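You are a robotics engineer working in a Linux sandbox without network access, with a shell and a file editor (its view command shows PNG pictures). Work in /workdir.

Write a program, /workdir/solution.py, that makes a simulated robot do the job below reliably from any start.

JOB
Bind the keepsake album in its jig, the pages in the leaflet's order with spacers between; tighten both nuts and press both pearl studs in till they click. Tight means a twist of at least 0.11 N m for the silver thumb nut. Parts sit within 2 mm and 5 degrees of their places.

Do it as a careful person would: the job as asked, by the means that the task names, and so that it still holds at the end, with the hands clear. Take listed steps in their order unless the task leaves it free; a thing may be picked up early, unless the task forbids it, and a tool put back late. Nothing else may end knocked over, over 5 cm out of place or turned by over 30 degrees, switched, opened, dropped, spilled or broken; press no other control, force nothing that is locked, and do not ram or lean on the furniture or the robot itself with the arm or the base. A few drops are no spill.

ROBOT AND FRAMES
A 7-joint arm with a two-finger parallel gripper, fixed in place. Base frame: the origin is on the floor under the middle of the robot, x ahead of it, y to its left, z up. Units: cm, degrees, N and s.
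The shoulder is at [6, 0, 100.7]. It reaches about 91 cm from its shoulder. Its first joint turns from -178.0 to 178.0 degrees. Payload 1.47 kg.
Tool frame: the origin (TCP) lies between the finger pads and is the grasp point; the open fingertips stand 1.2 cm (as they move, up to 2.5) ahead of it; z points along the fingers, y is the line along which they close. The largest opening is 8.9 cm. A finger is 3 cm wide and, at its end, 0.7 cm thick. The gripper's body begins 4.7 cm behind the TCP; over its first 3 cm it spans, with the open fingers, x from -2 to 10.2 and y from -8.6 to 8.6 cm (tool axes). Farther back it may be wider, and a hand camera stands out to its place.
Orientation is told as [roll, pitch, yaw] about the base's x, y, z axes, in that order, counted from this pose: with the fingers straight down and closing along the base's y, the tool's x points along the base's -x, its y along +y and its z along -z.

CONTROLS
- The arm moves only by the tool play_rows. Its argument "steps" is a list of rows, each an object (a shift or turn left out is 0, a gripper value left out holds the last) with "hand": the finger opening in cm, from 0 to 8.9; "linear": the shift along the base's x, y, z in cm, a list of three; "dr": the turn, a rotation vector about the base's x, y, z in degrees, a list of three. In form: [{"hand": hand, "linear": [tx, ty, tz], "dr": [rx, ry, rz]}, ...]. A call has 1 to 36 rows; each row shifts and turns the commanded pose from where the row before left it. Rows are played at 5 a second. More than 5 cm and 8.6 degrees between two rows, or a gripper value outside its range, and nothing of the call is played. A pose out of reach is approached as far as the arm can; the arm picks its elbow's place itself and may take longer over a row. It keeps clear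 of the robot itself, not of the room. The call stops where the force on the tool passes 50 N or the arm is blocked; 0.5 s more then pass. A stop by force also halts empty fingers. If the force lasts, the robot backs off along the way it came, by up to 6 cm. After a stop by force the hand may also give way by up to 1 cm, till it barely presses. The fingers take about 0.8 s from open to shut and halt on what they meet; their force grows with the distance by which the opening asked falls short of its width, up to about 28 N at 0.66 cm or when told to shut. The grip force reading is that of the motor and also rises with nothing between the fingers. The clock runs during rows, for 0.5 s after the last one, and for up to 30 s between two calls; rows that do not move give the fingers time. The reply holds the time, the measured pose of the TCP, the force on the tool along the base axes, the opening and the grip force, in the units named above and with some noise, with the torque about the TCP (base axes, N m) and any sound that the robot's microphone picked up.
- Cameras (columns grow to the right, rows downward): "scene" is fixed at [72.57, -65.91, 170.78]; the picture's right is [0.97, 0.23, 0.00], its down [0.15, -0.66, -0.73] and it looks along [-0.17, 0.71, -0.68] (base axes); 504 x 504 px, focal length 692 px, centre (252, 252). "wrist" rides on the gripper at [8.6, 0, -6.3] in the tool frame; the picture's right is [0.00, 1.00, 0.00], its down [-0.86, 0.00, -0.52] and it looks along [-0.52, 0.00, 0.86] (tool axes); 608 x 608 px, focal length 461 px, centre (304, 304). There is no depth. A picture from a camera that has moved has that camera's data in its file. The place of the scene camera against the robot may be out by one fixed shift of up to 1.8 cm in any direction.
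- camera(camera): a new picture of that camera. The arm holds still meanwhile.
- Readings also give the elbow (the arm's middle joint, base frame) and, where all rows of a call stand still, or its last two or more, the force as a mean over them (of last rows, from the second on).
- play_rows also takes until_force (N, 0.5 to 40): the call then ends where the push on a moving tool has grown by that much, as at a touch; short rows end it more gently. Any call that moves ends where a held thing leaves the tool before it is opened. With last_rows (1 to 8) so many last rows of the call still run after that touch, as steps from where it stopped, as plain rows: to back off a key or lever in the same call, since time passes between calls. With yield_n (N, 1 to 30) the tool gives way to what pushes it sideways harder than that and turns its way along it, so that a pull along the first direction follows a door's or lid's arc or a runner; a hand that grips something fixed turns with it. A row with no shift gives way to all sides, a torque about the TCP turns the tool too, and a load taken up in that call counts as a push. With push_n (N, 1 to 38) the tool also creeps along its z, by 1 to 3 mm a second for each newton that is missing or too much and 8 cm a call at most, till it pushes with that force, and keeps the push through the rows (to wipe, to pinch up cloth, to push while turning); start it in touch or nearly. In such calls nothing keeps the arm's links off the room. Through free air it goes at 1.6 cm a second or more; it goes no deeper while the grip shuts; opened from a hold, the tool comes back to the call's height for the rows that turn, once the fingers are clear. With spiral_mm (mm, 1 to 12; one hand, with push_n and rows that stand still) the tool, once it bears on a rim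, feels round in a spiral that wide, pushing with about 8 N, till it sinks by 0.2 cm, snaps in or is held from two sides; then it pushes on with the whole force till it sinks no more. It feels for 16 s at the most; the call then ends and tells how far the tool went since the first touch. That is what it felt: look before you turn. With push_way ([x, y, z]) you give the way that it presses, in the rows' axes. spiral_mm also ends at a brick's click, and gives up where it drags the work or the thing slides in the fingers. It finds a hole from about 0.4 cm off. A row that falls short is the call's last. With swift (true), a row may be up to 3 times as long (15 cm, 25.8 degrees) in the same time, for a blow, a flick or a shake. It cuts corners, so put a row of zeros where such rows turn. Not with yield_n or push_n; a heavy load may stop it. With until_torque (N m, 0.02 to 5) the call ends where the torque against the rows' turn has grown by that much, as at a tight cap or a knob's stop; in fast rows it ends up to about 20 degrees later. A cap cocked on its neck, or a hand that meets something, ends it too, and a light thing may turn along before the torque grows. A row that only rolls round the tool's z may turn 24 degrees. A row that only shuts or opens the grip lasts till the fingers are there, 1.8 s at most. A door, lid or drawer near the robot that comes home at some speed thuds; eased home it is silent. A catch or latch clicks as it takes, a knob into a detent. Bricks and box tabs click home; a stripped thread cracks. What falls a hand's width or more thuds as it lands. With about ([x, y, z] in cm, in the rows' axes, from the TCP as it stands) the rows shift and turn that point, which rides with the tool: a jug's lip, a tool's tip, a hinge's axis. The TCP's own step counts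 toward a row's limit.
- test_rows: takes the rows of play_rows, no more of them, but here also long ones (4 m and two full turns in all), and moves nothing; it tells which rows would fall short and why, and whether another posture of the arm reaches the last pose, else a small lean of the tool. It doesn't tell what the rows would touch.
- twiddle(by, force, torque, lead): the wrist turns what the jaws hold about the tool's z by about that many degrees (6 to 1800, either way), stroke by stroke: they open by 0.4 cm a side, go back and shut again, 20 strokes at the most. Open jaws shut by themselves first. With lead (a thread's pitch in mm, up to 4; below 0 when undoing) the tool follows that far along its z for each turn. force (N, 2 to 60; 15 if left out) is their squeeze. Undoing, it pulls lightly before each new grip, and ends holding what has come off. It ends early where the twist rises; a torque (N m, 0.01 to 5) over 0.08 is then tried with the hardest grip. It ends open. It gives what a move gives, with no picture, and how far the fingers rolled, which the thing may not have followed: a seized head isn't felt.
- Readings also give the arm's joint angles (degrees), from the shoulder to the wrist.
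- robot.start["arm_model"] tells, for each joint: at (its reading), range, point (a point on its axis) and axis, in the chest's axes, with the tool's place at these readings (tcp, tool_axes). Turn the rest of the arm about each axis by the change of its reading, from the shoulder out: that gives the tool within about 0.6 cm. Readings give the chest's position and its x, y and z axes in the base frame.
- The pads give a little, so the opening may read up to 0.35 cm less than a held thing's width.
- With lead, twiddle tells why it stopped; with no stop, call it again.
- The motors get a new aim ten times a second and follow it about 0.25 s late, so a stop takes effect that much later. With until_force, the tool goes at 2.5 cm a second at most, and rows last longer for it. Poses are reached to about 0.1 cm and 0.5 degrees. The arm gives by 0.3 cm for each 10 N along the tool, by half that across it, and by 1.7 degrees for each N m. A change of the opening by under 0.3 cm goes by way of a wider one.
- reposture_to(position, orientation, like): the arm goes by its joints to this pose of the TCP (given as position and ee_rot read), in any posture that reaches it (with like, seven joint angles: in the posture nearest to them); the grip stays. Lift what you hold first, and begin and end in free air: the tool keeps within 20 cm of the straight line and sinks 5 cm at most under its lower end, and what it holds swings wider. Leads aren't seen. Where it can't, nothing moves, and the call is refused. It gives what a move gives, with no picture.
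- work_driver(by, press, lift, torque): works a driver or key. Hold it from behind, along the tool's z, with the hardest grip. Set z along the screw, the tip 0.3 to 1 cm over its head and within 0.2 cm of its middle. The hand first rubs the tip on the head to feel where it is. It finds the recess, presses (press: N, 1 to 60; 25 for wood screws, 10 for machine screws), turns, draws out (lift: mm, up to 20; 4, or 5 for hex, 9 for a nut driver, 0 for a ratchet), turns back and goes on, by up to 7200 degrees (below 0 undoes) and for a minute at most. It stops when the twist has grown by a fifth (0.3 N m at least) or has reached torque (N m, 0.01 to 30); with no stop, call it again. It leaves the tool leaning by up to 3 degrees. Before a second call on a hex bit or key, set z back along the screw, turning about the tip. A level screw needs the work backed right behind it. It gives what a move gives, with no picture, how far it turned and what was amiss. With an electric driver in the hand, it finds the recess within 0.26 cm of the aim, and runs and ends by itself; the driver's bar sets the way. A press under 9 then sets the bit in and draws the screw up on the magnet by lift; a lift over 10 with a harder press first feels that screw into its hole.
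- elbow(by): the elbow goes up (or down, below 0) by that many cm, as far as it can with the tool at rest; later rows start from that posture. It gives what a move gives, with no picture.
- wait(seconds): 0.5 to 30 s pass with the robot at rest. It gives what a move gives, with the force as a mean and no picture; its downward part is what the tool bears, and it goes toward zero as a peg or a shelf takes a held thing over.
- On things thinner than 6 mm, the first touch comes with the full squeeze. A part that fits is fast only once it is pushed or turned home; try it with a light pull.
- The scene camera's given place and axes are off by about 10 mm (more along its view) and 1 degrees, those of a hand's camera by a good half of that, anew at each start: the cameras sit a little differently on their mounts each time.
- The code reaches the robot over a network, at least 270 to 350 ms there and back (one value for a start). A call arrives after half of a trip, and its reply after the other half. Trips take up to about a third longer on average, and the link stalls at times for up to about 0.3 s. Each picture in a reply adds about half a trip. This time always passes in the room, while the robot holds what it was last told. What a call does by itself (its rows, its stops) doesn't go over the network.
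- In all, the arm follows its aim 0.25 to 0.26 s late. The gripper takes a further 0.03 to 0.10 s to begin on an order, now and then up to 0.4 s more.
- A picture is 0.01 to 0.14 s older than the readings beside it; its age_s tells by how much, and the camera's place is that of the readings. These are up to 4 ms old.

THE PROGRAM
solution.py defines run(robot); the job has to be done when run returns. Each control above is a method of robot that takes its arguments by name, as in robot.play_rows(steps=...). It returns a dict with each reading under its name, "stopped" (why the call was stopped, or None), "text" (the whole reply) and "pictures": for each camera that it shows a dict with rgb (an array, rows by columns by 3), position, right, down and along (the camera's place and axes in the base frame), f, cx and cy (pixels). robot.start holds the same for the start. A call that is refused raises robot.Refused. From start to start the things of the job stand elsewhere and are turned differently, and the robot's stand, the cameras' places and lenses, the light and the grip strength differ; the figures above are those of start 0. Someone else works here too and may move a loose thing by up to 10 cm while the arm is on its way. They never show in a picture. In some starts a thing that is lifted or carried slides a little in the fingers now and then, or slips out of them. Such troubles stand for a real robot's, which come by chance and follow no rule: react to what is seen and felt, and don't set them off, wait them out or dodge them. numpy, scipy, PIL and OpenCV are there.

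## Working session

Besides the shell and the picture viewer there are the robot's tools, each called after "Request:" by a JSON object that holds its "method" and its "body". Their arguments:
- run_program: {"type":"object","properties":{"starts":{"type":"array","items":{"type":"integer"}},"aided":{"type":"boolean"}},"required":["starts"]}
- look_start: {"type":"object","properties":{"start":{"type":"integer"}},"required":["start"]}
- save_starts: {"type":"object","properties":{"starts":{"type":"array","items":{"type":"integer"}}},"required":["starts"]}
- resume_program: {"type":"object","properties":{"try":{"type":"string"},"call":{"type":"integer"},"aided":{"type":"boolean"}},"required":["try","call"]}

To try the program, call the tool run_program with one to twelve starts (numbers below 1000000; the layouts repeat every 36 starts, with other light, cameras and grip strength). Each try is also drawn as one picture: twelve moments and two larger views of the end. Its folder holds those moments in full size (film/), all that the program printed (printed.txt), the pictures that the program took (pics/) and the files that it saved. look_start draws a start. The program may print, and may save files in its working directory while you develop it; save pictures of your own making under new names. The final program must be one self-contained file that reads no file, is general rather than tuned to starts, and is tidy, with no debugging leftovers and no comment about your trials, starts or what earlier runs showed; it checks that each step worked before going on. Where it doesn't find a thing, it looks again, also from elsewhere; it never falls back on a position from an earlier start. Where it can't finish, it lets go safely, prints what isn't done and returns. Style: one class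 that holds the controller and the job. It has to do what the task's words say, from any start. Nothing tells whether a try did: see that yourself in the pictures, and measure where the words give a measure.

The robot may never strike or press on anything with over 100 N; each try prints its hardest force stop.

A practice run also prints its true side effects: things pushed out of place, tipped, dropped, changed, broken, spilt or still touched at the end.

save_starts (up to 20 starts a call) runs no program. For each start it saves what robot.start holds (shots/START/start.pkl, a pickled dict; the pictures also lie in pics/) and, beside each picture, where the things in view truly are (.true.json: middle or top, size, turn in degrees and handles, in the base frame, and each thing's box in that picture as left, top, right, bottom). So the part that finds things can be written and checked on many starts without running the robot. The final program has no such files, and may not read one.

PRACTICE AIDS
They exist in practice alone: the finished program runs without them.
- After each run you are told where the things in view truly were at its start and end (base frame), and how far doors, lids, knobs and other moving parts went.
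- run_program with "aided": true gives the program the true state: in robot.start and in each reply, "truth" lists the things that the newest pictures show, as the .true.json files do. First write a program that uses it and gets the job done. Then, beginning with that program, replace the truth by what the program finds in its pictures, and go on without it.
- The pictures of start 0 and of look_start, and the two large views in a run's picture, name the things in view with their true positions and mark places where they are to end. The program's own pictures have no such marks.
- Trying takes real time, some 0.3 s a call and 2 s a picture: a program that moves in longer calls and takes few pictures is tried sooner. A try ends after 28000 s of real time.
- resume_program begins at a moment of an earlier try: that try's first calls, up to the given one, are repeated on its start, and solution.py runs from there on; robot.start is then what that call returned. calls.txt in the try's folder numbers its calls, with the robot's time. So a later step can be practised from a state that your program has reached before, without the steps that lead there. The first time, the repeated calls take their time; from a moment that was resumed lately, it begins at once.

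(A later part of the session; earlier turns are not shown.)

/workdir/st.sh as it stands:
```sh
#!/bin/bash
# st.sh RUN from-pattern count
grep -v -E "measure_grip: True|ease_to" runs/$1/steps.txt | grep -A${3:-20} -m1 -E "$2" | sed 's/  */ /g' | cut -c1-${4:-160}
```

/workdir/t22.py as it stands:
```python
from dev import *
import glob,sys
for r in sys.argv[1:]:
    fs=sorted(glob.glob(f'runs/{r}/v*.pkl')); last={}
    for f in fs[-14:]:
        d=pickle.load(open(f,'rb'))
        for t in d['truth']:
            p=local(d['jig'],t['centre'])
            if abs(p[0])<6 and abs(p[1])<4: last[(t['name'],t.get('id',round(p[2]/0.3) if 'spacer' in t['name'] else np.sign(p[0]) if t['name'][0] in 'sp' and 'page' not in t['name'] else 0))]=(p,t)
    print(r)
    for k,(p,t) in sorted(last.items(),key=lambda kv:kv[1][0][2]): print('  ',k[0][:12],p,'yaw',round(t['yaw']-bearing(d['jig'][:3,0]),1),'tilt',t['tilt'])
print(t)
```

Request:
{"method": "run_program", "body": {"starts": [108,110,111,113,114,115,117,119,122,124,136,139], "aided": true}}

```text
start 108: the program ran to its end; ended at 1440 s after 514 calls; force stops 0; side effects: none; picture: runs/037_start108/film.png
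truly, at the start (base frame, cm): spacer strip middle [33.7, 38.4, 75.8], turned -45.0 degrees; pink page middle [77.6, 9.1, 75.9], turned -46.0 degrees; spacer strip middle [36.6, 41.2, 75.8], turned -45.0 degrees; yellow page middle [74.1, 24.6, 75.9], turned -46.0 degrees; spacer strip middle [39.4, 44.0, 75.8], turned -45.0 degrees; green page middle [71.6, 3.5, 75.9], turned -46.0 degrees; spacer strip middle [42.3, 46.8, 75.8], turned -45.0 degrees; blue page middle [68.2, 19.0, 75.9], turned -46.0 degrees; spacer strip middle [45.1, 49.6, 75.8], turned -45.0 degrees; purple page middle [62.3, 13.3, 75.9], turned -46.0 degrees; spacer strip middle [48.0, 52.5, 75.8], turned -45.0 degrees; front cover middle [88.8, 16.9, 75.3], turned -71.0 degrees; silver thumb nut middle [30.5, 48.7, 75.3], turned 90.0 degrees; pearl stud middle [53.1, 20.7, 74.8], turned -13.0 degrees; silver thumb nut middle [34.7, 54.0, 75.3], turned 35.0 degrees; pearl stud middle [51.2, 61.0, 74.8], turned 92.0 degrees
truly, at the end (base frame, cm): pink page middle [55.8, 35.7, 75.7], turned -45.0 degrees; yellow page middle [55.8, 35.7, 76.3], turned -45.0 degrees; green page middle [55.8, 35.7, 76.9], turned -45.0 degrees; blue page middle [55.8, 35.7, 77.6], turned -45.0 degrees; purple page middle [55.8, 35.8, 78.2], turned -45.0 degrees; front cover middle [55.8, 35.8, 78.7], turned -45.0 degrees; silver thumb nut middle [54.7, 39.6, 79.4], turned -40.0 degrees; pearl stud middle [52.5, 38.0, 79.4], turned -44.0 degrees; silver thumb nut middle [59.7, 34.5, 79.4], turned -90.0 degrees; pearl stud middle [58.0, 32.4, 79.4], turned 30.0 degrees; back cover middle [55.9, 35.7, 77.2], turned -45.0 degrees; spacer rest middle [38.7, 47.6, 74.8], turned -45.0 degrees
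The album is bound.
t 1440.1

start 110: the program ran to its end; ended at 1864 s after 722 calls; force stops 0; side effects: none; picture: runs/037_start110/film.png
truly, at the start (base frame, cm): spacer strip middle [34.5, 22.8, 75.8], turned -44.0 degrees; pink page middle [74.5, -4.2, 75.9], turned -47.0 degrees; spacer strip middle [37.2, 25.7, 75.8], turned -44.0 degrees; yellow page middle [71.2, 11.4, 75.9], turned -47.0 degrees; spacer strip middle [40.0, 28.6, 75.8], turned -44.0 degrees; green page middle [66.5, -10.1, 75.9], turned 170.0 degrees; spacer strip middle [42.8, 31.5, 75.8], turned -44.0 degrees; blue page middle [65.2, 5.8, 75.9], turned -47.0 degrees; spacer strip middle [45.5, 34.4, 75.8], turned -44.0 degrees; purple page middle [58.9, -1.8, 75.5], turned 28.0 degrees; spacer strip middle [48.3, 37.3, 75.8], turned -44.0 degrees; front cover middle [89.7, -2.2, 74.6], turned 108.0 degrees; silver thumb nut middle [35.6, 46.5, 74.5], turned -20.0 degrees; pearl stud middle [60.2, 28.5, 74.8], turned -163.0 degrees; silver thumb nut middle [42.7, 50.3, 74.5], turned -178.0 degrees; pearl stud middle [24.6, 32.3, 74.8], turned -30.0 degrees
truly, at the end (base frame, cm): pink page middle [55.8, 21.7, 75.7], turned -45.0 degrees; spacer strip middle [57.2, 23.1, 75.8], turned -45.0 degrees; yellow page middle [55.8, 21.7, 76.3], turned -45.0 degrees; green page middle [55.8, 21.7, 76.9], turned -45.0 degrees; blue page middle [55.9, 21.7, 77.6], turned -45.0 degrees; spacer strip middle [57.1, 23.1, 77.6], turned -45.0 degrees; purple page middle [55.9, 21.7, 78.2], turned -45.0 degrees; spacer strip middle [57.1, 23.1, 78.2], turned -45.0 degrees; front cover middle [55.8, 21.8, 78.7], turned -45.0 degrees; silver thumb nut middle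 [54.6, 25.6, 79.4], turned -91.0 degrees; pearl stud middle [58.0, 18.4, 79.4], turned -89.0 degrees; silver thumb nut middle [59.7, 20.5, 79.4], turned 98.0 degrees; pearl stud middle [52.5, 23.9, 79.4], turned 59.0 degrees; spacer rest middle [39.2, 32.2, 74.8], turned -44.0 degrees; back cover middle [55.8, 21.7, 77.2], turned -45.0 degrees; album leaflet middle [72.1, 33.7, 87.3], turned -45.0 degrees
The album is bound.
t 1864.2

start 111: the program ran to its end; ended at 1588 s after 603 calls; force stops 0; side effects: none; picture: runs/037_start111/film.png
truly, at the start (base frame, cm): spacer strip middle [30.8, 34.0, 75.8], turned -45.0 degrees; pink page middle [74.2, 3.9, 75.9], turned -41.0 degrees; spacer strip middle [33.6, 36.8, 75.8], turned -45.0 degrees; yellow page middle [69.2, 19.0, 75.9], turned -41.0 degrees; spacer strip middle [36.4, 39.7, 75.8], turned -45.0 degrees; green page middle [68.8, -2.3, 75.9], turned -41.0 degrees; spacer strip middle [39.2, 42.5, 75.8], turned -45.0 degrees; blue page middle [63.8, 12.7, 75.9], turned -41.0 degrees; spacer strip middle [42.1, 45.3, 75.8], turned -45.0 degrees; purple page middle [58.5, 6.5, 75.9], turned -41.0 degrees; spacer strip middle [44.9, 48.2, 75.8], turned -45.0 degrees; front cover middle [85.1, 17.2, 74.2], turned 126.0 degrees; silver thumb nut middle [38.9, 25.9, 74.5], turned 150.0 degrees; pearl stud middle [55.5, 39.6, 74.8], turned 160.0 degrees; silver thumb nut middle [26.4, 49.8, 74.5], turned 89.0 degrees; pearl stud middle [45.2, 56.5, 74.8], turned -162.0 degrees
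truly, at the end (base frame, cm): pink page middle [52.3, 32.2, 75.7], turned -46.0 degrees; yellow page middle [52.3, 32.2, 76.3], turned -45.0 degrees; green page middle [52.3, 32.2, 77.0], turned -45.0 degrees; blue page middle [52.3, 32.2, 77.6], turned -45.0 degrees; purple page middle [52.3, 32.3, 78.2], turned -46.0 degrees; front cover middle [52.3, 32.3, 78.7], turned -46.0 degrees; silver thumb nut middle [51.1, 36.1, 79.4], turned 53.0 degrees; pearl stud middle [49.0, 34.5, 79.4], turned -125.0 degrees; silver thumb nut middle [56.2, 31.0, 79.4], turned 89.0 degrees; pearl stud middle [54.4, 28.9, 79.4], turned 90.0 degrees; back cover middle [52.3, 32.2, 77.2], turned -45.0 degrees; spacer rest middle [35.6, 43.3, 74.8], turned -45.0 degrees; album leaflet middle [68.6, 44.3, 87.3], turned -45.0 degrees; page rest middle [68.9, 8.4, 74.8], turned -41.0 degrees
The album is bound.
t 1587.8

start 113: the program ran to its end; ended at 1361 s after 483 calls; force stops 0; side effects: none; picture: runs/037_start113/film.png
truly, at the start (base frame, cm): spacer strip middle [30.8, 26.9, 75.8], turned -45.0 degrees; pink page middle [71.6, 0.2, 75.9], turned -45.0 degrees; spacer strip middle [33.6, 29.8, 75.8], turned -45.0 degrees; yellow page middle [67.8, 15.6, 75.9], turned -45.0 degrees; spacer strip middle [36.4, 32.6, 75.8], turned -45.0 degrees; green page middle [65.8, -5.6, 75.9], turned -45.0 degrees; spacer strip middle [39.2, 35.4, 75.8], turned -45.0 degrees; blue page middle [62.0, 9.8, 75.9], turned -45.0 degrees; spacer strip middle [42.1, 38.3, 75.8], turned -45.0 degrees; purple page middle [56.2, 4.0, 75.9], turned -45.0 degrees; spacer strip middle [44.9, 41.1, 75.8], turned -45.0 degrees; front cover middle [79.1, 7.4, 75.8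], turned -66.0 degrees; silver thumb nut middle [46.0, 58.3, 74.5], turned -34.0 degrees; pearl stud middle [51.0, 14.2, 74.8], turned 143.0 degrees; silver thumb nut middle [41.1, 16.1, 74.5], turned -96.0 degrees; pearl stud middle [24.1, 39.1, 74.8], turned -161.0 degrees
truly, at the end (base frame, cm): pink page middle [52.3, 25.1, 75.7], turned -45.0 degrees; yellow page middle [52.3, 25.1, 76.3], turned -45.0 degrees; green page middle [52.3, 25.1, 76.9], turned -45.0 degrees; blue page middle [52.3, 25.1, 77.6], turned -45.0 degrees; purple page middle [52.3, 25.1, 78.2], turned -45.0 degrees; front cover middle [52.3, 25.2, 78.7], turned -45.0 degrees; silver thumb nut middle [56.2, 23.9, 79.4], turned -171.0 degrees; pearl stud middle [54.5, 21.8, 79.4], turned 118.0 degrees; silver thumb nut middle [51.1, 29.0, 79.4], turned 77.0 degrees; pearl stud middle [49.0, 27.3, 79.4], turned -70.0 degrees; back cover middle [52.3, 25.1, 77.2], turned -45.0 degrees; spacer rest middle [35.6, 36.2, 74.8], turned -45.0 degrees; album leaflet middle [67.0, 38.0, 87.3], turned -46.0 degrees; page rest middle [66.8, 5.0, 74.8], turned -45.0 degrees
The album is bound.
t 1360.7

start 114: the program ran to its end; ended at 662 s after 306 calls; force stops 0; side effects: none; picture: runs/037_start114/film.png
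truly, at the start (base frame, cm): spacer strip middle [32.7, 37.1, 75.8], turned -41.0 degrees; pink page middle [76.2, 9.1, 75.9], turned -45.0 degrees; spacer strip middle [35.3, 40.1, 75.8], turned -41.0 degrees; yellow page middle [72.3, 24.5, 75.9], turned -45.0 degrees; spacer strip middle [37.9, 43.1, 75.8], turned -41.0 degrees; green page middle [70.4, 3.3, 75.9], turned -45.0 degrees; spacer strip middle [40.5, 46.2, 75.8], turned -41.0 degrees; blue page middle [66.6, 18.7, 75.9], turned -45.0 degrees; spacer strip middle [43.2, 49.2, 75.8], turned -41.0 degrees; purple page middle [56.4, 15.6, 75.9], turned 165.0 degrees; spacer strip middle [45.8, 52.2, 75.8], turned -41.0 degrees; front cover middle [88.5, 16.1, 75.1], turned -20.0 degrees; silver thumb nut middle [53.6, 65.7, 74.5], turned 115.0 degrees; pearl stud middle [44.3, 26.2, 74.8], turned -15.0 degrees; silver thumb nut middle [45.4, 32.8, 74.5], turned 2.0 degrees; pearl stud middle [40.0, 30.1, 74.8], turned 113.0 degrees
truly, at the end (base frame, cm): pink page middle [55.8, 35.8, 75.7], turned -45.0 degrees; yellow page middle [55.8, 35.8, 76.3], turned -45.0 degrees; green page middle [55.8, 35.9, 76.9], turned -45.0 degrees; blue page middle [55.8, 35.9, 77.6], turned -45.0 degrees; purple page middle [55.8, 35.8, 78.2], turned -45.0 degrees; spacer strip middle [49.1, 56.5, 74.2], turned -58.0 degrees; front cover middle [88.5, 16.1, 75.1], turned -20.0 degrees; silver thumb nut middle [53.6, 65.7, 74.5], turned 115.0 degrees; pearl stud middle [44.3, 26.2, 74.8], turned -15.0 degrees; silver thumb nut middle [45.4, 32.8, 74.5], turned 2.0 degrees; pearl stud middle [40.0, 30.1, 74.8], turned 113.0 degrees; back cover middle [55.8, 35.8, 77.2], turned -45.0 degrees; spacer rest middle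 [36.9, 46.7, 74.8], turned -41.0 degrees
Stopped, since no spacer was found. Not done: stacking the album, tightening the nuts, pressing in the studs.
t 662.1

start 115: the program ran to its end; ended at 1377 s after 475 calls; force stops 0; side effects: none; picture: runs/037_start115/film.png
truly, at the start (base frame, cm): spacer strip middle [27.2, 30.5, 75.8], turned -45.0 degrees; pink page middle [69.8, 2.1, 75.9], turned -46.0 degrees; spacer strip middle [30.1, 33.3, 75.8], turned -45.0 degrees; yellow page middle [66.2, 17.5, 75.9], turned -46.0 degrees; spacer strip middle [32.9, 36.1, 75.8], turned -45.0 degrees; green page middle [63.9, -3.6, 75.9], turned -46.0 degrees; spacer strip middle [35.7, 39.0, 75.8], turned -45.0 degrees; blue page middle [60.3, 11.8, 75.9], turned -46.0 degrees; spacer strip middle [38.5, 41.8, 75.8], turned -45.0 degrees; purple page middle [54.4, 6.1, 75.9], turned -46.0 degrees; spacer strip middle [41.4, 44.6, 75.8], turned -45.0 degrees; front cover middle [82.6, 1.5, 75.1], turned 132.0 degrees; silver thumb nut middle [39.4, 20.9, 74.5], turned -98.0 degrees; pearl stud middle [36.9, 26.2, 74.8], turned 67.0 degrees; silver thumb nut middle [43.8, 56.3, 74.5], turned -103.0 degrees; pearl stud middle [39.3, 29.0, 74.8], turned -98.0 degrees
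truly, at the end (base frame, cm): pink page middle [48.8, 28.7, 75.7], turned -45.0 degrees; yellow page middle [48.8, 28.7, 76.3], turned -45.0 degrees; green page middle [48.8, 28.7, 76.9], turned -45.0 degrees; blue page middle [48.8, 28.7, 77.6], turned -45.0 degrees; purple page middle [48.8, 28.8, 78.2], turned -45.0 degrees; front cover middle [48.8, 28.8, 78.7], turned -45.0 degrees; silver thumb nut middle [47.6, 32.6, 79.4], turned 161.0 degrees; pearl stud middle [45.4, 30.9, 79.4], turned 94.0 degrees; silver thumb nut middle [52.7, 27.5, 79.4], turned 50.0 degrees; pearl stud middle [50.9, 25.4, 79.4], turned -67.0 degrees; back cover middle [48.8, 28.7, 77.2], turned -45.0 degrees; spacer rest middle [32.1, 39.7, 74.8], turned -45.0 degrees; album leaflet middle [65.0, 40.7, 87.3], turned -45.0 degrees; page rest middle [65.0, 6.9, 74.8], turned -46.0 degrees
The album is bound.
t 1377.0

start 117: the program ran to its end; ended at 1398 s after 480 calls; force stops 0; side effects: none; picture: runs/037_start117/film.png
truly, at the start (base frame, cm): spacer strip middle [30.8, 34.0, 75.8], turned -45.0 degrees; pink page middle [70.4, 8.3, 75.9], turned -48.0 degrees; spacer strip middle [33.6, 36.8, 75.8], turned -45.0 degrees; yellow page middle [67.3, 23.9, 75.9], turned -48.0 degrees; spacer strip middle [36.4, 39.7, 75.8], turned -45.0 degrees; green page middle [64.3, 2.8, 75.9], turned -48.0 degrees; spacer strip middle [39.2, 42.5, 75.8], turned -45.0 degrees; blue page middle [61.2, 18.4, 75.9], turned -48.0 degrees; spacer strip middle [42.1, 45.3, 75.8], turned -45.0 degrees; purple page middle [55.2, 12.9, 75.9], turned -48.0 degrees; spacer strip middle [44.9, 48.2, 75.8], turned -45.0 degrees; front cover middle [80.2, 15.4,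 75.4], turned 136.0 degrees; silver thumb nut middle [43.9, 21.0, 74.5], turned -98.0 degrees; pearl stud middle [19.7, 38.9, 74.8], turned -117.0 degrees; silver thumb nut middle [48.7, 22.8, 74.5], turned -97.0 degrees; pearl stud middle [37.5, 24.0, 74.8], turned -2.0 degrees
truly, at the end (base frame, cm): pink page middle [52.5, 32.4, 75.9], turned -44.0 degrees; yellow page middle [52.5, 32.4, 76.5], turned -45.0 degrees; green page middle [52.4, 32.4, 77.1], turned -45.0 degrees; blue page middle [52.4, 32.3, 77.8], turned -45.0 degrees; purple page middle [52.4, 32.3, 78.4], turned -45.0 degrees; front cover middle [52.3, 32.3, 78.9], turned -45.0 degrees; silver thumb nut middle [51.1, 36.1, 79.7], turned 127.0 degrees; pearl stud middle [54.5, 28.9, 79.5], turned -118.0 degrees; silver thumb nut middle [56.2, 31.1, 79.7], turned 97.0 degrees; pearl stud middle [48.9, 34.4, 79.5], turned 28.0 degrees; back cover middle [52.4, 32.3, 77.3], turned -44.0 degrees; spacer rest middle [35.6, 43.3, 74.8], turned -45.0 degrees; page rest middle [65.7, 13.3, 74.8], turned -48.0 degrees; album leaflet middle [68.6, 44.3, 87.3], turned -45.0 degrees
The album is bound.
t 1397.9

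start 119: the program ran to its end; ended at 1383 s after 495 calls; force stops 0; side effects: none; picture: runs/037_start119/film.png
truly, at the start (base frame, cm): spacer strip middle [30.8, 26.9, 75.8], turned -45.0 degrees; pink page middle [73.7, -1.5, 75.9], turned -46.0 degrees; spacer strip middle [33.6, 29.8, 75.8], turned -45.0 degrees; yellow page middle [70.2, 14.0, 75.9], turned -46.0 degrees; spacer strip middle [36.4, 32.6, 75.8], turned -45.0 degrees; green page middle [66.9, -7.8, 75.9], turned 121.0 degrees; spacer strip middle [39.2, 35.4, 75.8], turned -45.0 degrees; blue page middle [62.4, 9.3, 75.7], turned -50.0 degrees; spacer strip middle [42.1, 38.3, 75.8], turned -45.0 degrees; purple page middle [56.4, 3.1, 75.7], turned 141.0 degrees; spacer strip middle [44.9, 41.1, 75.8], turned -45.0 degrees; front cover middle [87.2, -0.5, 75.2], turned 165.0 degrees; silver thumb nut middle [48.1, 11.5, 74.5], turned 72.0 degrees; pearl stud middle [27.0, 41.8, 74.8], turned -31.0 degrees; silver thumb nut middle [38.2, 17.0, 74.5], turned 116.0 degrees; pearl stud middle [19.6, 31.1, 74.8], turned -117.0 degrees
truly, at the end (base frame, cm): pink page middle [52.3, 25.2, 75.7], turned -45.0 degrees; yellow page middle [52.3, 25.2, 76.3], turned -45.0 degrees; green page middle [52.3, 25.1, 76.9], turned -45.0 degrees; blue page middle [52.3, 25.2, 77.6], turned -45.0 degrees; spacer strip middle [53.6, 26.5, 77.6], turned -45.0 degrees; purple page middle [52.3, 25.2, 78.2], turned -45.0 degrees; front cover middle [52.3, 25.2, 78.7], turned -45.0 degrees; silver thumb nut middle [56.2, 23.9, 79.4], turned -92.0 degrees; pearl stud middle [54.4, 21.8, 79.4], turned -120.0 degrees; silver thumb nut middle [51.1, 29.0, 79.4], turned -34.0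 degrees; pearl stud middle [48.9, 27.4, 79.4], turned -118.0 degrees; back cover middle [52.3, 25.1, 77.2], turned -45.0 degrees; spacer rest middle [35.6, 36.2, 74.8], turned -45.0 degrees; album leaflet middle [68.6, 37.2, 87.3], turned -45.0 degrees
The album is bound.
t 1382.5

start 122: the program ran to its end; ended at 1538 s after 588 calls; force stops 0; side effects: none; picture: runs/037_start122/film.png
truly, at the start (base frame, cm): spacer strip middle [30.8, 26.9, 75.8], turned -45.0 degrees; pink page middle [68.8, 1.1, 75.9], turned -51.0 degrees; spacer strip middle [33.6, 29.8, 75.8], turned -45.0 degrees; yellow page middle [66.7, 16.8, 75.9], turned -51.0 degrees; spacer strip middle [36.4, 32.6, 75.8], turned -45.0 degrees; green page middle [60.8, -4.3, 75.9], turned 113.0 degrees; spacer strip middle [39.2, 35.4, 75.8], turned -45.0 degrees; blue page middle [60.3, 11.7, 75.9], turned -51.0 degrees; spacer strip middle [42.1, 38.3, 75.8], turned -45.0 degrees; purple page middle [53.9, 6.6, 75.9], turned -51.0 degrees; spacer strip middle [44.9, 41.1, 75.8], turned -45.0 degrees; front cover middle [80.0, 8.7, 75.2], turned 73.0 degrees; silver thumb nut middle [36.0, 50.2, 74.8], turned -119.0 degrees; pearl stud middle [45.1, 47.8, 74.8], turned 119.0 degrees; silver thumb nut middle [45.6, 23.4, 74.5], turned 61.0 degrees; pearl stud middle [50.3, 16.2, 74.8], turned -94.0 degrees
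truly, at the end (base frame, cm): pink page middle [52.4, 25.2, 75.7], turned -44.0 degrees; yellow page middle [52.4, 25.2, 76.3], turned -45.0 degrees; green page middle [52.4, 25.2, 76.9], turned -45.0 degrees; blue page middle [52.4, 25.2, 77.6], turned -45.0 degrees; purple page middle [52.4, 25.2, 78.2], turned -45.0 degrees; front cover middle [52.4, 25.2, 78.7], turned -45.0 degrees; silver thumb nut middle [56.3, 24.0, 79.4], turned -170.0 degrees; pearl stud middle [45.1, 47.8, 74.8], turned 119.0 degrees; silver thumb nut middle [51.2, 29.1, 79.4], turned -75.0 degrees; pearl stud middle [45.1, 18.0, 74.8], turned -90.0 degrees; back cover middle [52.4, 25.2, 77.2], turned -45.0 degrees; spacer rest middle [35.6, 36.2, 74.8], turned -45.0 degrees; album leaflet middle [68.6, 37.2, 87.3], turned -45.0 degrees; page rest middle [64.5, 6.4, 74.8], turned -51.0 degrees
Stopped, since a stud would not click in. Not done: pressing in the studs.
t 1537.5

start 124: the program ran to its end; ended at 1611 s after 595 calls; force stops 0; side effects: none; picture: runs/037_start124/film.png
truly, at the start (base frame, cm): spacer strip middle [33.6, 36.0, 75.8], turned -47.0 degrees; pink page middle [73.0, 9.8, 75.9], turned -46.0 degrees; spacer strip middle [36.5, 38.7, 75.8], turned -47.0 degrees; yellow page middle [69.4, 25.3, 75.9], turned -46.0 degrees; spacer strip middle [39.5, 41.4, 75.8], turned -47.0 degrees; green page middle [67.1, 4.1, 75.9], turned -46.0 degrees; spacer strip middle [42.4, 44.1, 75.8], turned -47.0 degrees; blue page middle [63.5, 19.6, 75.9], turned -46.0 degrees; spacer strip middle [45.3, 46.9, 75.8], turned -47.0 degrees; purple page middle [57.6, 13.9, 75.9], turned -46.0 degrees; spacer strip middle [48.3, 49.6, 75.8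], turned -47.0 degrees; front cover middle [82.7, 16.3, 75.6], turned -46.0 degrees; silver thumb nut middle [50.6, 62.3, 74.5], turned 95.0 degrees; pearl stud middle [46.2, 29.3, 74.8], turned -73.0 degrees; silver thumb nut middle [32.0, 52.5, 74.9], turned 49.0 degrees; pearl stud middle [47.8, 58.3, 74.8], turned 52.0 degrees
truly, at the end (base frame, cm): pink page middle [55.9, 35.7, 75.7], turned -45.0 degrees; yellow page middle [56.0, 35.8, 76.3], turned -45.0 degrees; green page middle [56.0, 35.8, 76.9], turned -45.0 degrees; blue page middle [55.9, 35.8, 77.6], turned -45.0 degrees; purple page middle [55.9, 35.8, 78.2], turned -45.0 degrees; front cover middle [55.9, 35.9, 78.7], turned -45.0 degrees; silver thumb nut middle [59.8, 34.6, 79.4], turned -6.0 degrees; pearl stud middle [52.6, 38.0, 79.4], turned 86.0 degrees; silver thumb nut middle [54.7, 39.7, 79.4], turned -157.0 degrees; pearl stud middle [58.1, 32.5, 79.4], turned 115.0 degrees; back cover middle [55.9, 35.8, 77.2], turned -45.0 degrees; spacer rest middle [38.8, 45.1, 74.8], turned -47.0 degrees; page rest middle [68.3, 14.7, 74.8], turned -46.0 degrees
The album is bound.
t 1611.2

start 136: the program ran to its end; ended at 1404 s after 499 calls; force stops 0; side effects: none; picture: runs/037_start136/film.png
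truly, at the start (base frame, cm): spacer strip middle [33.8, 24.8, 75.8], turned -46.0 degrees; pink page middle [75.0, -6.2, 75.9], turned -47.0 degrees; spacer strip middle [36.7, 27.6, 75.8], turned -46.0 degrees; yellow page middle [71.7, 9.3, 75.9], turned -47.0 degrees; spacer strip middle [39.6, 30.4, 75.8], turned -46.0 degrees; green page middle [69.7, -13.1, 75.9], turned 147.0 degrees; spacer strip middle [42.5, 33.1, 75.8], turned -46.0 degrees; blue page middle [65.7, 3.7, 75.9], turned -47.0 degrees; spacer strip middle [45.4, 35.9, 75.8], turned -46.0 degrees; purple page middle [57.5, 1.0, 75.9], turned 148.0 degrees; spacer strip middle [48.3, 38.7, 75.8], turned -46.0 degrees; front cover middle [89.3, 1.3, 74.2], turned -72.0 degrees; silver thumb nut middle [43.3, 20.0, 74.5], turned -3.0 degrees; pearl stud middle [50.2, 50.6, 74.8], turned 136.0 degrees; silver thumb nut middle [56.9, 55.4, 74.5], turned -106.0 degrees; pearl stud middle [39.4, 17.3, 74.8], turned 69.0 degrees
truly, at the end (base frame, cm): spacer strip middle [57.2, 23.0, 75.8], turned -45.0 degrees; pink page middle [55.9, 21.7, 75.7], turned -45.0 degrees; yellow page middle [55.9, 21.6, 76.3], turned -45.0 degrees; green page middle [55.9, 21.6, 76.9], turned -45.0 degrees; blue page middle [55.9, 21.6, 77.6], turned -45.0 degrees; spacer strip middle [57.2, 23.0, 77.6], turned -45.0 degrees; purple page middle [55.9, 21.7, 78.2], turned -45.0 degrees; spacer strip middle [57.2, 23.0, 78.2], turned -45.0 degrees; front cover middle [55.9, 21.7, 78.7], turned -45.0 degrees; silver thumb nut middle [54.7, 25.5, 79.4], turned -155.0 degrees; pearl stud middle [58.0, 18.3, 79.4], turned 136.0 degrees; silver thumb nut middle [59.8, 20.4, 79.4], turned 6.0 degrees; pearl stud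 middle [52.5, 23.9, 79.4], turned 37.0 degrees; spacer rest middle [38.9, 34.0, 74.8], turned -46.0 degrees; back cover middle [55.9, 21.6, 77.2], turned -45.0 degrees; album leaflet middle [72.1, 33.7, 87.3], turned -45.0 degrees
The album is bound.
t 1403.6

start 139: the program ran to its end; ended at 1464 s after 542 calls; force stops 0; side effects: none; picture: runs/037_start139/film.png
truly, at the start (base frame, cm): spacer strip middle [41.4, 30.5, 75.8], turned -45.0 degrees; pink page middle [83.8, -0.1, 75.9], turned -42.0 degrees; spacer strip middle [44.2, 33.3, 75.8], turned -45.0 degrees; yellow page middle [79.3, 15.1, 75.9], turned -42.0 degrees; spacer strip middle [47.0, 36.1, 75.8], turned -45.0 degrees; green page middle [78.3, -6.2, 75.9], turned -42.0 degrees; spacer strip middle [49.9, 39.0, 75.8], turned -45.0 degrees; blue page middle [73.8, 9.0, 75.9], turned -42.0 degrees; spacer strip middle [52.7, 41.8, 75.8], turned -45.0 degrees; purple page middle [68.3, 2.9, 75.9], turned -42.0 degrees; spacer strip middle [55.5, 44.6, 75.8], turned -45.0 degrees; front cover middle [56.9, 20.6, 74.2], turned -11.0 degrees; silver thumb nut middle [46.3, 22.7, 74.5], turned -81.0 degrees; pearl stud middle [62.5, 59.0, 74.8], turned -91.0 degrees; silver thumb nut middle [32.2, 32.7, 74.5], turned 162.0 degrees; pearl stud middle [31.3, 41.6, 74.8], turned 67.0 degrees
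truly, at the end (base frame, cm): pink page middle [62.9, 28.7, 75.7], turned -45.0 degrees; spacer strip middle [64.3, 30.0, 75.8], turned -45.0 degrees; yellow page middle [63.0, 28.7, 76.3], turned -45.0 degrees; spacer strip middle [64.3, 30.0, 76.4], turned -45.0 degrees; green page middle [63.0, 28.7, 76.9], turned -44.0 degrees; spacer strip middle [64.3, 30.0, 77.0], turned -44.0 degrees; blue page middle [62.9, 28.7, 77.6], turned -45.0 degrees; purple page middle [63.0, 28.7, 78.2], turned -45.0 degrees; spacer strip middle [64.3, 30.0, 78.2], turned -45.0 degrees; front cover middle [63.0, 28.7, 78.7], turned -45.0 degrees; silver thumb nut middle [61.7, 32.6, 79.4], turned 128.0 degrees; pearl stud middle [55.8, 21.4, 74.8], turned -16.0 degrees; silver thumb nut middle [66.9, 27.5, 79.4], turned 59.0 degrees; pearl stud middle [59.6, 30.9, 79.4], turned 96.0 degrees; spacer rest middle [46.2, 39.7, 74.8], turned -45.0 degrees; back cover middle [63.0, 28.7, 77.2], turned -45.0 degrees
Stopped, since it found no way there; nothing moved. Not done: pressing in the studs.
t 1463.4
```

```bash
cd /workdir; ./st.sh 037_start114 "survey" 60 170 | tail -32
```

```text
75 v14 survey: spacer[-18.1 -3.4 2. ] spacer[-18.4 0.6 2. ] spacer[-17.8 -7.4 2. ] spacer[-18.6 4.6 2. ] spacer[-17.5 -11.4 2. ] spacer[-17.3 -15.4 2.1] nut[-5.3 -9.5 0.9
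100 v15 grip_at: True spacer [-17.3 -15.34 2.1 ] yaw 4.1 tilt [-0.1 -0.5] lean 0 yaw -221 d0.55 o1.4 [ 0.04 -0.1 1.93] pitch 0.2 roll -0.2
132 v17 on_posts: spacer [-0.05 0.04 0.14] yaw -0.1 tilt [0. 0.4] [0.79 1. 1. 1. 0.75]
150 v18 grip_at: True pink page [33.23 -4.43 1.88] yaw 0.1 tilt [-0.1 -0.1] lean 0 yaw -225 d0.55 o5.2 [-0.06 0.01 1.71] pitch -0.0 roll -0.3
178 v20 on_posts: pink page [0.04 0.03 0.12] yaw -0.2 tilt [-0.3 -0.2] [0.88 1. 1. 1. 1. ]
196 v21 grip_at: True spacer [-17.54 -11.34 2.13] yaw 4.1 tilt [-0. -0.6] lean 1 yaw -221 d0.55 o1.36 [ 0.02 -0.14 1.95] pitch -0.3 roll -0.0
225 v23 on_posts: spacer [0.06 0.03 0.14] yaw 0.1 tilt [ 0. -0.] [0.88 1. 1. 1. 0.79]
242 v24 grip_at: True yellow page [19.59 3.8 1.86] yaw 0.1 tilt [-0.5 -0.4] lean 0 yaw -225 d0.55 o5.22 [-0.08 -0.1 1.71] pitch -0.2 roll -0.4
271 v26 on_posts: yellow page [-0. -0.02 0.12] yaw -0.0 tilt [-0.2 -0.2] [0.83 1. 0.83 0.83 1. ]
288 v27 grip_at: True spacer [-17.84 -7.35 2.13] yaw 4.1 tilt [-0.2 -0.7] lean 1 yaw -221 d0.55 o1.42 [-0.02 -0.02 1.99] pitch 0.0 roll -0.4
316 v29 on_posts: spacer [0.02 0.02 0.17] yaw 0.1 tilt [-0. 0.1] [0.88 1. 1. 1. 0.79]
334 v30 grip_at: True green page [ 33.2 -12.63 1.92] yaw 0.1 tilt [-0.3 -0.1] lean 0 yaw -225 d0.55 o5.2 [-0.06 0.06 1.67] pitch -0.1 roll -0.1
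362 v32 on_posts: green page [-0.12 0.04 0.06] yaw -0.0 tilt [-0.7 -0.6] [0.88 1. 0.83 1. 1. ]
379 v33 grip_at: True spacer [-18.12 -3.37 2.14] yaw 4.1 tilt [ 0.3 -0.6] lean 1 yaw -221 d0.55 o1.41 [ 0.01 -0.02 1.97] pitch -0.1 roll 0.2
406 v35 on_posts: spacer [-0.03 -0.01 0.21] yaw 0.1 tilt [0. 0.7] [0.79 1. 1. 1. 0.75]
423 v36 grip_at: True blue page [19.61 -4.41 1.89] yaw 0.0 tilt [-0.4 -0.3] lean 0 yaw -225 d0.55 o5.21 [0.08 0.12 1.69] pitch 0.1 roll -0.7
450 v38 on_posts: blue page [-0.01 0. 0.07] yaw 0.0 tilt [-0.4 -0.5] [0.88 1. 0.92 1. 1. ]
467 v39 grip_at: True spacer [-18.4 0.64 2.14] yaw 4.1 tilt [ 0. -0.6] lean 1 yaw -221 d0.55 o1.41 [0.1 0.08 2.07] pitch 0.2 roll 0.4
494 v41 on_posts: spacer [-0. -0.09 0.15] yaw 0.2 tilt [-0. 0.4] [0.83 1. 1. 1. 0.75]
512 v42 grip_at: True purple page [ 14.64 -13.82 1.91] yaw -149.7 tilt [ 7.2 13.6] lean 15 yaw -196 d0.45 o5.2 [ 0. -0.02 1.83] pitch -0.2 roll 0.0
541 v44 on_posts: purple page [ 0.01 -0.01 0.1 ] yaw -0.2 tilt [-0. -0.5] [0.83 1. 0.83 0.92 1. ]
560 v45 grip_at: False spacer [-18.67 4.56 1.5 ] yaw 4.1 tilt [-0.1 -0.9] lean 1 yaw -221 d0.45 o2.08 [ 0.07 -0.04 1.83] pitch -0.3 roll 0.2
560 v45 pick: False spacer [-18.67 4.56 1.5 ] yaw 4.1 tilt [-0.1 -0.9]
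568 v47 lose: spacer was [-18.67 4.56 1.5 ] now []
568 v47 examine: False spacer [-18.67 4.56 1.5 ] yaw 4.1 tilt [-0.1 -0.9]
```

```bash
cd /workdir && grep -v -E "twiddle" runs/037_start122/steps.txt | tail -62 | sed 's/  */ /g' | cut -c1-150
```

```text
599 v54 examine: True thumb nut [-3.54 -5.91 0.65] yaw 44.9 tilt [-0. 0.]
618 v55 grip_at: True thumb nut [-3.54 -5.91 0.65] yaw 44.9 tilt [-0. 0.] lean 0 yaw -135 d0.60 o1.86 [0.04 0.06 2.14] pitch -0.2 roll 0.1
621 v56 measure_grip: True [-0. -0.02 2.01] pitch -0.4 roll -0.0 (array([0.93, 0.86, 0.77, 0.93]), np.float64(0.0))
632 v56 ease_to: stopped at [-0. 0.09 0.1 ] F [0.8, -0.2, 0.6] stopped in row 4: the force on the tool 
641 v58 ease_to: stopped at [0.14 0.08 0. ] F [0.9, 0.2, 0.2] stopped in row 4: the force on the tool 
650 v60 ease_to: stopped at [ 0.01 -0.08 -0.09] F [-1.4, -1.3, 0.6] stopped in row 5: the force on the tool 
659 v62 ease_to: stopped at [ 0.03 0.02 -0.06] F [-0.6, 0.3, 1.3] stopped in row 5: the force on the tool 
668 v64 ease_to: stopped at [ 0.06 -0.03 -0.01] F [-0.5, -0.8, 1.0] stopped in row 4: the force on the tool 
672 v67 measure_grip: True [-0.06 -0.03 2.05] pitch 0.3 roll -0.0 (array([1. , 1. , 1. , 0.69]), np.float64(0.0))
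682 v67 ease_to: stopped at [-0.11 0.03 0.06] F [-0.6, -0.1, 0.7] stopped in row 4: the force on the tool 
692 v69 ease_to: stopped at [-0.08 0.04 -0.03] F [-0.1, 0.0, 0.0] stopped in row 4: the force on the tool 
700 v71 ease_to: stopped at [ 0.03 -0.01 0. ] F [0.6, -0.2, -0.3] stopped in row 4: the force on the tool 
710 v73 ease_to: stopped at [ 0. 0.06 -0.03] F [-0.4, -0.6, 0.2] stopped in row 4: the force on the tool 
720 v75 ease_to: stopped at [ 0.08 -0.08 -0.4 ] F [-0.1, -0.3, -0.2] stopped in row 8: the force on the tool 
720 v75 insert: True thumb nut mouth [-3.65 2.11 5.68] foot [-3.58 1.82 5.28]
890 v75 tighten: True [-3.51 1.98 11.93] joints allow a turn about the tool's z of: [100.0, -290.0]
900 v77 view_album: [-0.04 0.15 4.94] yaw 0.4 tilt [-3. -0.5]
913 v79 examine: True thumb nut [-29.29 6.3 0.95] yaw -29.5 tilt [ 12.8 -26.4]
937 v80 grip_at: True thumb nut [-29.29 6.3 0.95] yaw -29.5 tilt [ 12.8 -26.4] lean 29 yaw -225 d0.60 o1.74 [-0.47 -0.11 2.09] pitch -0.4 roll 0.1
943 v81 measure_grip: True [-0.49 -0.01 2.09] pitch -2.2 roll 0.0 (array([1. , 1. , 0.93, 0.87]), np.float64(0.0))
953 v81 ease_to: stopped at [-0.08 -0.02 0.01] F [-0.4, -0.5, 0.1] stopped in row 4: the force on the tool 
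963 v83 ease_to: stopped at [-0.05 -0. -0.37] F [-0.2, -0.3, 0.4] stopped in row 7: the force on the tool 
963 v83 insert: True thumb nut mouth [3.59 2.05 5.77] foot [3.55 2.06 5.4 ]
1132 v83 tighten: True [ 3.61 2.01 12.16] joints allow a turn about the tool's z of: [120.0, -300.0]
1157 v83 tighten: True [-3.48 2.04 11.83] joints allow a turn about the tool's z of: [180.0, -210.0]
1164 v85 view_album: [-0.02 0.2 4.94] yaw 0.0 tilt [-3.2 -0.3]
1171 v87 examine: True pearl stud [ 4.91 -7.69 0.75] yaw 44.9 tilt [-0. 0.]
1196 v88 grip_at: True pearl stud [ 4.91 -7.69 0.75] yaw 44.9 tilt [-0. 0.] lean 0 yaw -105 d0.32 o1.5 [0.02 0.04 2.43] pitch -0.1 roll 0.1
1199 v89 measure_grip: False [0.02 0.04 2.43] pitch -0.1 roll 0.1 (array([0.92, 1. ]), np.float64(0.0))
1213 v89 put_down: [ -0.04 -10.11 8.26] lean 0 yaw -105
1213 v89 insert: False pearl stud mouth [-3.92 -0.7 4.97] foot None
1221 v91 view_album: [-0.01 0.19 4.94] yaw -0.0 tilt [-3.4 -0.2]
1228 v93 examine: True pearl stud [ -0.03 -10.06 0.75] yaw 44.9 tilt [-0. 0.]
1255 v94 grip_at: True pearl stud [ -0.03 -10.06 0.75] yaw 44.9 tilt [-0. 0.] lean 0 yaw -105 d0.32 o1.47 [-0.03 -0.02 2.51] pitch -0.3 roll -0.0
1258 v95 measure_grip: False [-0.03 -0.02 2.51] pitch -0.3 roll -0.0 (array([0.85, 0.85]), np.float64(0.0))
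1272 v95 put_down: [ 0.18 -10.05 8.33] lean 1 yaw -105
1272 v95 insert: False pearl stud mouth [-3.91 -0.7 4.98] foot None
1280 v97 view_album: [-0.03 0.19 4.98] yaw 0.0 tilt [-3.2 -0.3]
1287 v99 examine: True pearl stud [ 0.13 -10.05 0.75] yaw 44.9 tilt [-0. -0.]
1315 v100 grip_at: True pearl stud [ 0.13 -10.05 0.75] yaw 44.9 tilt [-0. -0.] lean 0 yaw -105 d0.32 o1.44 [ 0.04 -0.03 2.47] pitch -0.2 roll 0.2
1318 v101 measure_grip: False [ 0.04 -0.03 2.47] pitch -0.2 roll 0.2 (array([0.92, 1. ]), np.float64(0.0))
1332 v101 put_down: [ 0.01 -9.96 8.26] lean 0 yaw -105
1332 v101 insert: False pearl stud mouth [-3.93 -0.71 5.01] foot None
1340 v103 view_album: [-0.02 0.19 4.92] yaw 0.0 tilt [-3.3 -0.1]
1347 v105 examine: True pearl stud [ 0.06 -9.96 0.75] yaw 44.9 tilt [-0. -0.]
1377 v106 grip_at: True pearl stud [ 0.06 -9.96 0.75] yaw 44.9 tilt [-0. -0.] lean 0 yaw -105 d0.32 o1.46 [0.03 0.03 2.41] pitch 0.0 roll 0.1
1382 v107 measure_grip: False [0.03 0.03 2.41] pitch 0.0 roll 0.1 (array([1. , 0.77]), np.float64(0.0))
1398 v107 put_down: [ -0.09 -10.12 8.29] lean 0 yaw -105
1398 v107 insert: False pearl stud mouth [-3.92 -0.71 4.97] foot None
1411 v109 view_album: [-0.01 0.19 4.89] yaw 0.0 tilt [-3.2 -0.1]
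1418 v111 examine: True pearl stud [ 0.02 -9.98 0.75] yaw 44.9 tilt [-0. 0.]
1447 v112 grip_at: True pearl stud [ 0.02 -9.98 0.75] yaw 44.9 tilt [-0. 0.] lean 0 yaw -105 d0.32 o1.46 [-0.03 -0.06 2.47] pitch 0.3 roll 0.2
1452 v113 measure_grip: False [-0.03 -0.06 2.47] pitch 0.3 roll 0.2 (array([1. , 0.92]), np.float64(0.0))
1462 v113 ease_to: stopped at [0.01 0.08 0.12] F [0.8, -0.1, -0.1] stopped in row 5: the force on the tool 
1466 v113 put_down: [-0.03 -9.89 8.37] lean 0 yaw -105
1466 v113 insert: False pearl stud mouth [-3.91 -0.71 4.93] foot None
1476 v115 view_album: [-0.01 0.19 4.98] yaw 0.0 tilt [-3.2 -0.4]
1483 v117 examine: True pearl stud [ 0.07 -9.86 0.75] yaw 44.9 tilt [-0. 0.]
1513 v118 grip_at: True pearl stud [ 0.07 -9.86 0.75] yaw 44.9 tilt [-0. 0.] lean 0 yaw -105 d0.32 o1.44 [0.03 0.05 2.44] pitch 0.4 roll -0.2
1518 v119 measure_grip: False [0.03 0.05 2.44] pitch 0.4 roll -0.2 (array([0.82, 0.77]), np.float64(0.0))
1533 v119 put_down: [ -0.03 -10.15 8.4 ] lean 0 yaw -105
1533 v119 insert: False pearl stud mouth [-3.91 -0.71 5. ] foot None
```

```bash
cd /workdir && grep -v -E "twiddle" runs/037_start139/steps.txt | tail -22 | sed 's/  */ /g' | cut -c1-170; tail -8 runs/037_start139/log.txt | sed 's/  */ /g' | cut -c1-220; python t22.py 037_start117 037_start115
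```

```text
1170 v79 view_album: [-0.04 0.16 4.91] yaw 0.0 tilt [-3.8 0.1]
1183 v81 examine: True pearl stud [-31.52 -13.15 0.75] yaw 45.0 tilt [-0. -0.]
1209 v82 grip_at: True pearl stud [-31.52 -13.15 0.75] yaw 45.0 tilt [-0. -0.] lean 0 yaw -165 d0.32 o1.47 [0.04 0.01 2.45] pitch -0.3 roll -0.2
1215 v83 measure_grip: True [ 0.09 -0. 2.39] pitch 0.8 roll -0.0 (array([1. , 1. , 1. , 0.92]), np.float64(0.0))
1228 v83 ease_to: stopped at [ 0.02 -0.03 0.05] F [-0.4, 0.6, 1.0] stopped in row 4: the force on the tool 
1237.8 HEARD snap
1238 v85 ease_to: stopped at [ 0.02 0.02 -0.37] F [-0.2, 0.9, 1.1] stopped in row 7: the force on the tool 
1238 v85 insert: True pearl stud mouth [-3.94 -0.74 4.97] foot [-3.91 -0.72 4.6 ]
1253 v87 view_album: [-0.01 0.17 4.9 ] yaw -0.0 tilt [-3.6 0.2]
1275 v90 lose: pearl stud was [-1.92 2.68 5.75] now [[-14.2, 4.5, 0.9], [-22.0, 21.0, 0.9]]
1275 v90 examine: False pearl stud [-1.92 2.68 5.75] yaw 45.0 tilt [0. 0.]
1300 v93 lose: pearl stud was [-14.2 4.5 0.9] now [[-22.0, 21.0, 0.9]]
1300 v93 examine: False pearl stud [-14.2 4.5 0.9] yaw 45.0 tilt [0. 0.]
1316 v95 examine: True pearl stud [-21.74 21.14 0.75] yaw 45.0 tilt [-0. -0.]
1316 v95 pick: None pearl stud [-21.74 21.14 0.75] yaw 45.0 tilt [-0. -0.]
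1361 v96 grip_at: True pearl stud [-21.74 21.14 0.75] yaw 45.0 tilt [-0. -0.] lean 56 yaw -180 d0.44 o1.52 [-0.85 -0.13 2.33] pitch 56.4 roll 0.1
1361 v97 measure_grip: True [-0.75 0.01 2.33] pitch 51.9 roll -0.0 (array([0.91, 0.92, 1. , 1. ]), np.float64(0.0))
1383 v97 put_down: [ 0.69 -11.19 7.87] lean 52 yaw -105
1396 v99 examine: True pearl stud [ -0.02 -10.04 0.75] yaw 45.0 tilt [-0. 0.]
1427 v100 grip_at: True pearl stud [ -0.02 -10.04 0.75] yaw 45.0 tilt [-0. 0.] lean 0 yaw -105 d0.32 o1.46 [ 0.03 -0.02 2.47] pitch 0.1 roll 0.1
1431 v100 follow: FAILED path 7 None [-149. -77. 133. 26. -135. -85. 130.]
1452 v100 put_down: [ 0.15 -10.11 8.24] lean 0 yaw -105
1443 play [-0.32 -9.99 6.33] lag [-0.02 -0.01 0.04] [0. 0. 0.] F [-0.4, -0.3, 0.2] o 1.46 [-143 -60 150 59 -152 -68 114]
1446 play [ -0.04 -10.07 3.84] lag [-0.03 -0.11 0.28] [ 0.1 0.2 -0.1] F [-0.1, 0.4, 0.8] o 1.46 [-141 -63 143 60 -144 -67 109]
1448 play [ 0.15 -10.08 3.29] lag [-0.14 -0.04 0.27] [ 0.3 0.3 -0.1] F [-0.1, 0.3, -0.5] o 1.46 [-140 -64 140 60 -141 -67 107]
1450 play [ 0.14 -10.08 3.3 ] lag [-0.13 -0.05 0.26] [0. 0. 0.] F [-0.2, 0.6, -0.2] o 2.38 [-140 -64 140 62 -141 -66 107]
1452 play [ 0.15 -10.11 8.24] lag [-0.17 -0.05 0.32] [ 0.2 -0.1 -0.1] F [0.4, -0.5, -0.5] o 2.38 [-139 -61 136 60 -140 -72 107]
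1452 v100 put_down: [ 0.15 -10.11 8.24] lean 0 yaw -105
1455 play [ -3.43 -18.63 21.83] lag [ 0.12 -0.13 0.17] [0.3 0.2 0. ] F [0.4, 0.8, -1.1] o 2.38 [-124 -34 128 85 -153 -74 107]
1457 play [ -3.43 -18.63 21.82] lag [-0.01 0. 0.01] [0. 0. 0.] F [-0.4, 1.4, -0.7] o 2.38 [-131 -30 141 84 -160 -72 113]
037_start117
   spacer strip [-0.05  2.24  1.53] yaw 1.0 tilt 4
   pink page [0.02 0.33 1.93] yaw 1.0 tilt 4
   spacer strip [0.02 2.17 2.13] yaw 1.0 tilt 4
   yellow page [0.02 0.33 2.53] yaw 0.0 tilt 4
   spacer strip [0.02 2.17 2.73] yaw 0.0 tilt 3
   green page [-0.05  0.26  3.13] yaw 0.0 tilt 3
   spacer strip [0.02 2.17 3.33] yaw 1.0 tilt 2
   blue page [0.02 0.19 3.83] yaw 0.0 tilt 2
   spacer strip [-0.05  2.1   3.93] yaw 0.0 tilt 2
   purple page [0.02 0.19 4.43] yaw 0.0 tilt 1
   spacer strip [-0.05  2.1   4.53] yaw 0.0 tilt 1
   front cover [-0.05  0.12  4.93] yaw 0.0 tilt 1
   pearl stud [-3.94 -0.8   5.53] yaw 73.0 tilt 1
   pearl stud [ 3.91 -0.72  5.53] yaw -73.0 tilt 1
   silver thumb [-3.58  1.96  5.73] yaw 172.0 tilt 4
   silver thumb [3.56 2.03 5.73] yaw 142.0 tilt 4
037_start115
   spacer strip [0.02 2.08 1.2 ] yaw -0.2 tilt 0
   pink page [0.01 0.1  1.7 ] yaw -0.2 tilt 0
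   spacer strip [0.09 2.01 1.8 ] yaw -0.2 tilt 0
   yellow page [0.01 0.1  2.3 ] yaw -0.2 tilt 0
   spacer strip [0.02 1.94 2.4 ] yaw -0.2 tilt 1
   green page [0.01 0.1  2.9 ] yaw -0.2 tilt 1
   spacer strip [0.02 1.94 3.  ] yaw -0.2 tilt 1
   blue page [0.01 0.1  3.6 ] yaw -0.2 tilt 2
   spacer strip [-0.05  2.01  3.6 ] yaw -0.2 tilt 2
   purple page [-0.06  0.17  4.2 ] yaw -0.2 tilt 3
   spacer strip [-0.05  2.01  4.2 ] yaw -0.2 tilt 3
   front cover [-0.06  0.17  4.7 ] yaw -0.2 tilt 3
   silver thumb [-3.59  2.02  5.4 ] yaw 205.8 tilt 0
   pearl stud [-3.95 -0.74  5.4 ] yaw 138.8 tilt 3
   silver thumb [3.62 2.   5.4 ] yaw 94.8 tilt 0
   pearl stud [ 3.83 -0.76  5.4 ] yaw -22.2 tilt 3
{'name': 'pearl stud', 'centre': [50.9, 25.4, 79.4], 'size': [1.5, 1.5, 1.5], 'yaw': -67.0, 'tilt': 3, 'foot_top_z': [78.6, 80.2]}
```

```bash
cd /workdir && cat t22.py; for r in runs/035_start* runs/037_start*; do b=$(basename $r); echo -n "$b "; python t22.py $b 2>/dev/null | grep -E "front cover|silver|pink" | sed 's/  */ /g;s/yaw [-0-9.]*//;s/silver thumb/N/;s/front cover/C/;s/pink page/P/' | tr '\n' ' '; echo; done
```

```text
from dev import *
import glob,sys
for r in sys.argv[1:]:
    fs=sorted(glob.glob(f'runs/{r}/v*.pkl')); last={}
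    for f in fs[-14:]:
        d=pickle.load(open(f,'rb'))
        for t in d['truth']:
            p=local(d['jig'],t['centre'])
            if abs(p[0])<6 and abs(p[1])<4: last[(t['name'],t.get('id',round(p[2]/0.3) if 'spacer' in t['name'] else np.sign(p[0]) if t['name'][0] in 'sp' and 'page' not in t['name'] else 0))]=(p,t)
    print(r)
    for k,(p,t) in sorted(last.items(),key=lambda kv:kv[1][0][2]): print('  ',k[0][:12],p,'yaw',round(t['yaw']-bearing(d['jig'][:3,0]),1),'tilt',t['tilt'])
print(t)
035_start1  P [-0.03 0.06 1.75]  tilt 0  C [-0.1 0.13 4.75]  tilt 3  N [-3.63 1.96 5.45]  tilt 0  N [3.58 1.97 5.45]  tilt 0 
035_start10  P [0.06 0.04 1.68]  tilt 0  C [-0.01 0.12 4.68]  tilt 3  N [-3.61 2.03 5.38]  tilt 0  N [3.67 1.95 5.38]  tilt 0 
035_start18  P [-0.12 0.01 1.71]  tilt 0 
035_start2  P [-0. 0.03 1.74]  tilt 0 
035_start25  P [-0.01 0.17 1.73]  tilt 0  C [-0.01 0.17 4.73]  tilt 0  N [-3.62 2.07 5.53]  tilt 0  N [3.59 2.08 5.53]  tilt 0 {'name': 'N nut', 'centre': [59.8, 20.5, 79.5], 'size': [1.8, 1.7, 1.1], 'yaw': 72.0, 'tilt': 0, 'foot_top_z': [78.9, 80.0]} 
035_start26  P [0.07 0.07 1.72]  tilt 0  C [0. 0.14 4.72]  tilt 3  N [3.68 1.98 5.42]  tilt 0  N [-3.53 1.98 5.42]  tilt 0 
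035_start28  P [-0.02 0.02 1.73]  tilt 0 
035_start3 
035_start30  P [0.01 0.01 1.71]  tilt 0  C [-0.06 0.08 4.71]  tilt 3  N [3.69 1.99 5.41]  tilt 0  N [-3.6 1.93 5.41]  tilt 0 
035_start35  P [0.14 0.12 1.68]  tilt 0 
035_start4  P [-0.07 0. 1.71]  tilt 0  C [0. 0.07 4.71]  tilt 3  N [-3.61 1.98 5.41]  tilt 0  N [3.61 1.98 5.41]  tilt 0 
035_start8  P [0.07 0.1 1.67]  tilt 0  C [0. 0.17 4.67]  tilt 3  N [-3.6 1.94 5.37]  tilt 0  N [3.68 2.01 5.37]  tilt 0 
037_start108  P [0. 0. 1.71]  tilt 0  C [-0.07 0.07 4.71]  tilt 3  N [-3.54 1.97 5.41]  tilt 0  N [3.61 1.92 5.41]  tilt 0 
037_start110  P [-0.08 0.08 1.76]  tilt 0  C [-0.15 0.15 4.76]  tilt 3  N [-3.69 1.99 5.46]  tilt 0  N [3.52 1.99 5.46]  tilt 0 
037_start111  P [0.02 0.05 1.74]  tilt 0  C [-0.05 0.12 4.74]  tilt 3  N [-3.58 1.96 5.44]  tilt 0  N [3.63 1.96 5.44]  tilt 0 
037_start113  P [0.05 0.02 1.72]  tilt 0  C [-0.02 0.09 4.72]  tilt 3  N [3.66 1.92 5.42]  tilt 0  N [-3.55 1.94 5.42]  tilt 0 
037_start114  P [-0.06 0.07 1.7 ]  tilt 0 
037_start115  P [0.01 0.1 1.7 ]  tilt 0  C [-0.06 0.17 4.7 ]  tilt 3  N [-3.59 2.02 5.4 ]  tilt 0  N [3.62 2. 5.4 ]  tilt 0 
037_start117  P [0.02 0.33 1.93]  tilt 4  C [-0.05 0.12 4.93]  tilt 1  N [-3.58 1.96 5.73]  tilt 4  N [3.56 2.03 5.73]  tilt 4 {'name': 'N nut', 'centre': [56.2, 31.1, 79.7], 'size': [1.8, 1.7, 1.1], 'yaw': 97.0, 'tilt': 4, 'foot_top_z': [79.1, 80.3]} 
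037_start119  P [-0.02 0.09 1.72]  tilt 0  C [-0.02 0.09 4.72]  tilt 3  N [3.66 1.93 5.42]  tilt 0  N [-3.56 1.93 5.42]  tilt 0 
037_start122  P [0.04 0.16 1.76]  tilt 0  C [0.04 0.16 4.76]  tilt 3  N [3.65 2.07 5.46]  tilt 0  N [-3.56 2.08 5.46]  tilt 0 
037_start124  P [0.1 0.08 1.68]  tilt 0  C [-0.04 0.22 4.68]  tilt 3  N [3.63 2.06 5.38]  tilt 0  N [-3.58 2.06 5.38]  tilt 0 
037_start136  P [-0. 0.17 1.7 ]  tilt 0  C [-0. 0.17 4.7 ]  tilt 3  N [-3.54 2.02 5.4 ]  tilt 0  N [3.68 2.01 5.4 ]  tilt 0 
037_start139  P [-0.02 0.07 1.71]  tilt 0  C [0.05 0.14 4.71]  tilt 3  N [-3.63 1.98 5.41]  tilt 0  N [3.66 2.05 5.41]  tilt 0 
```

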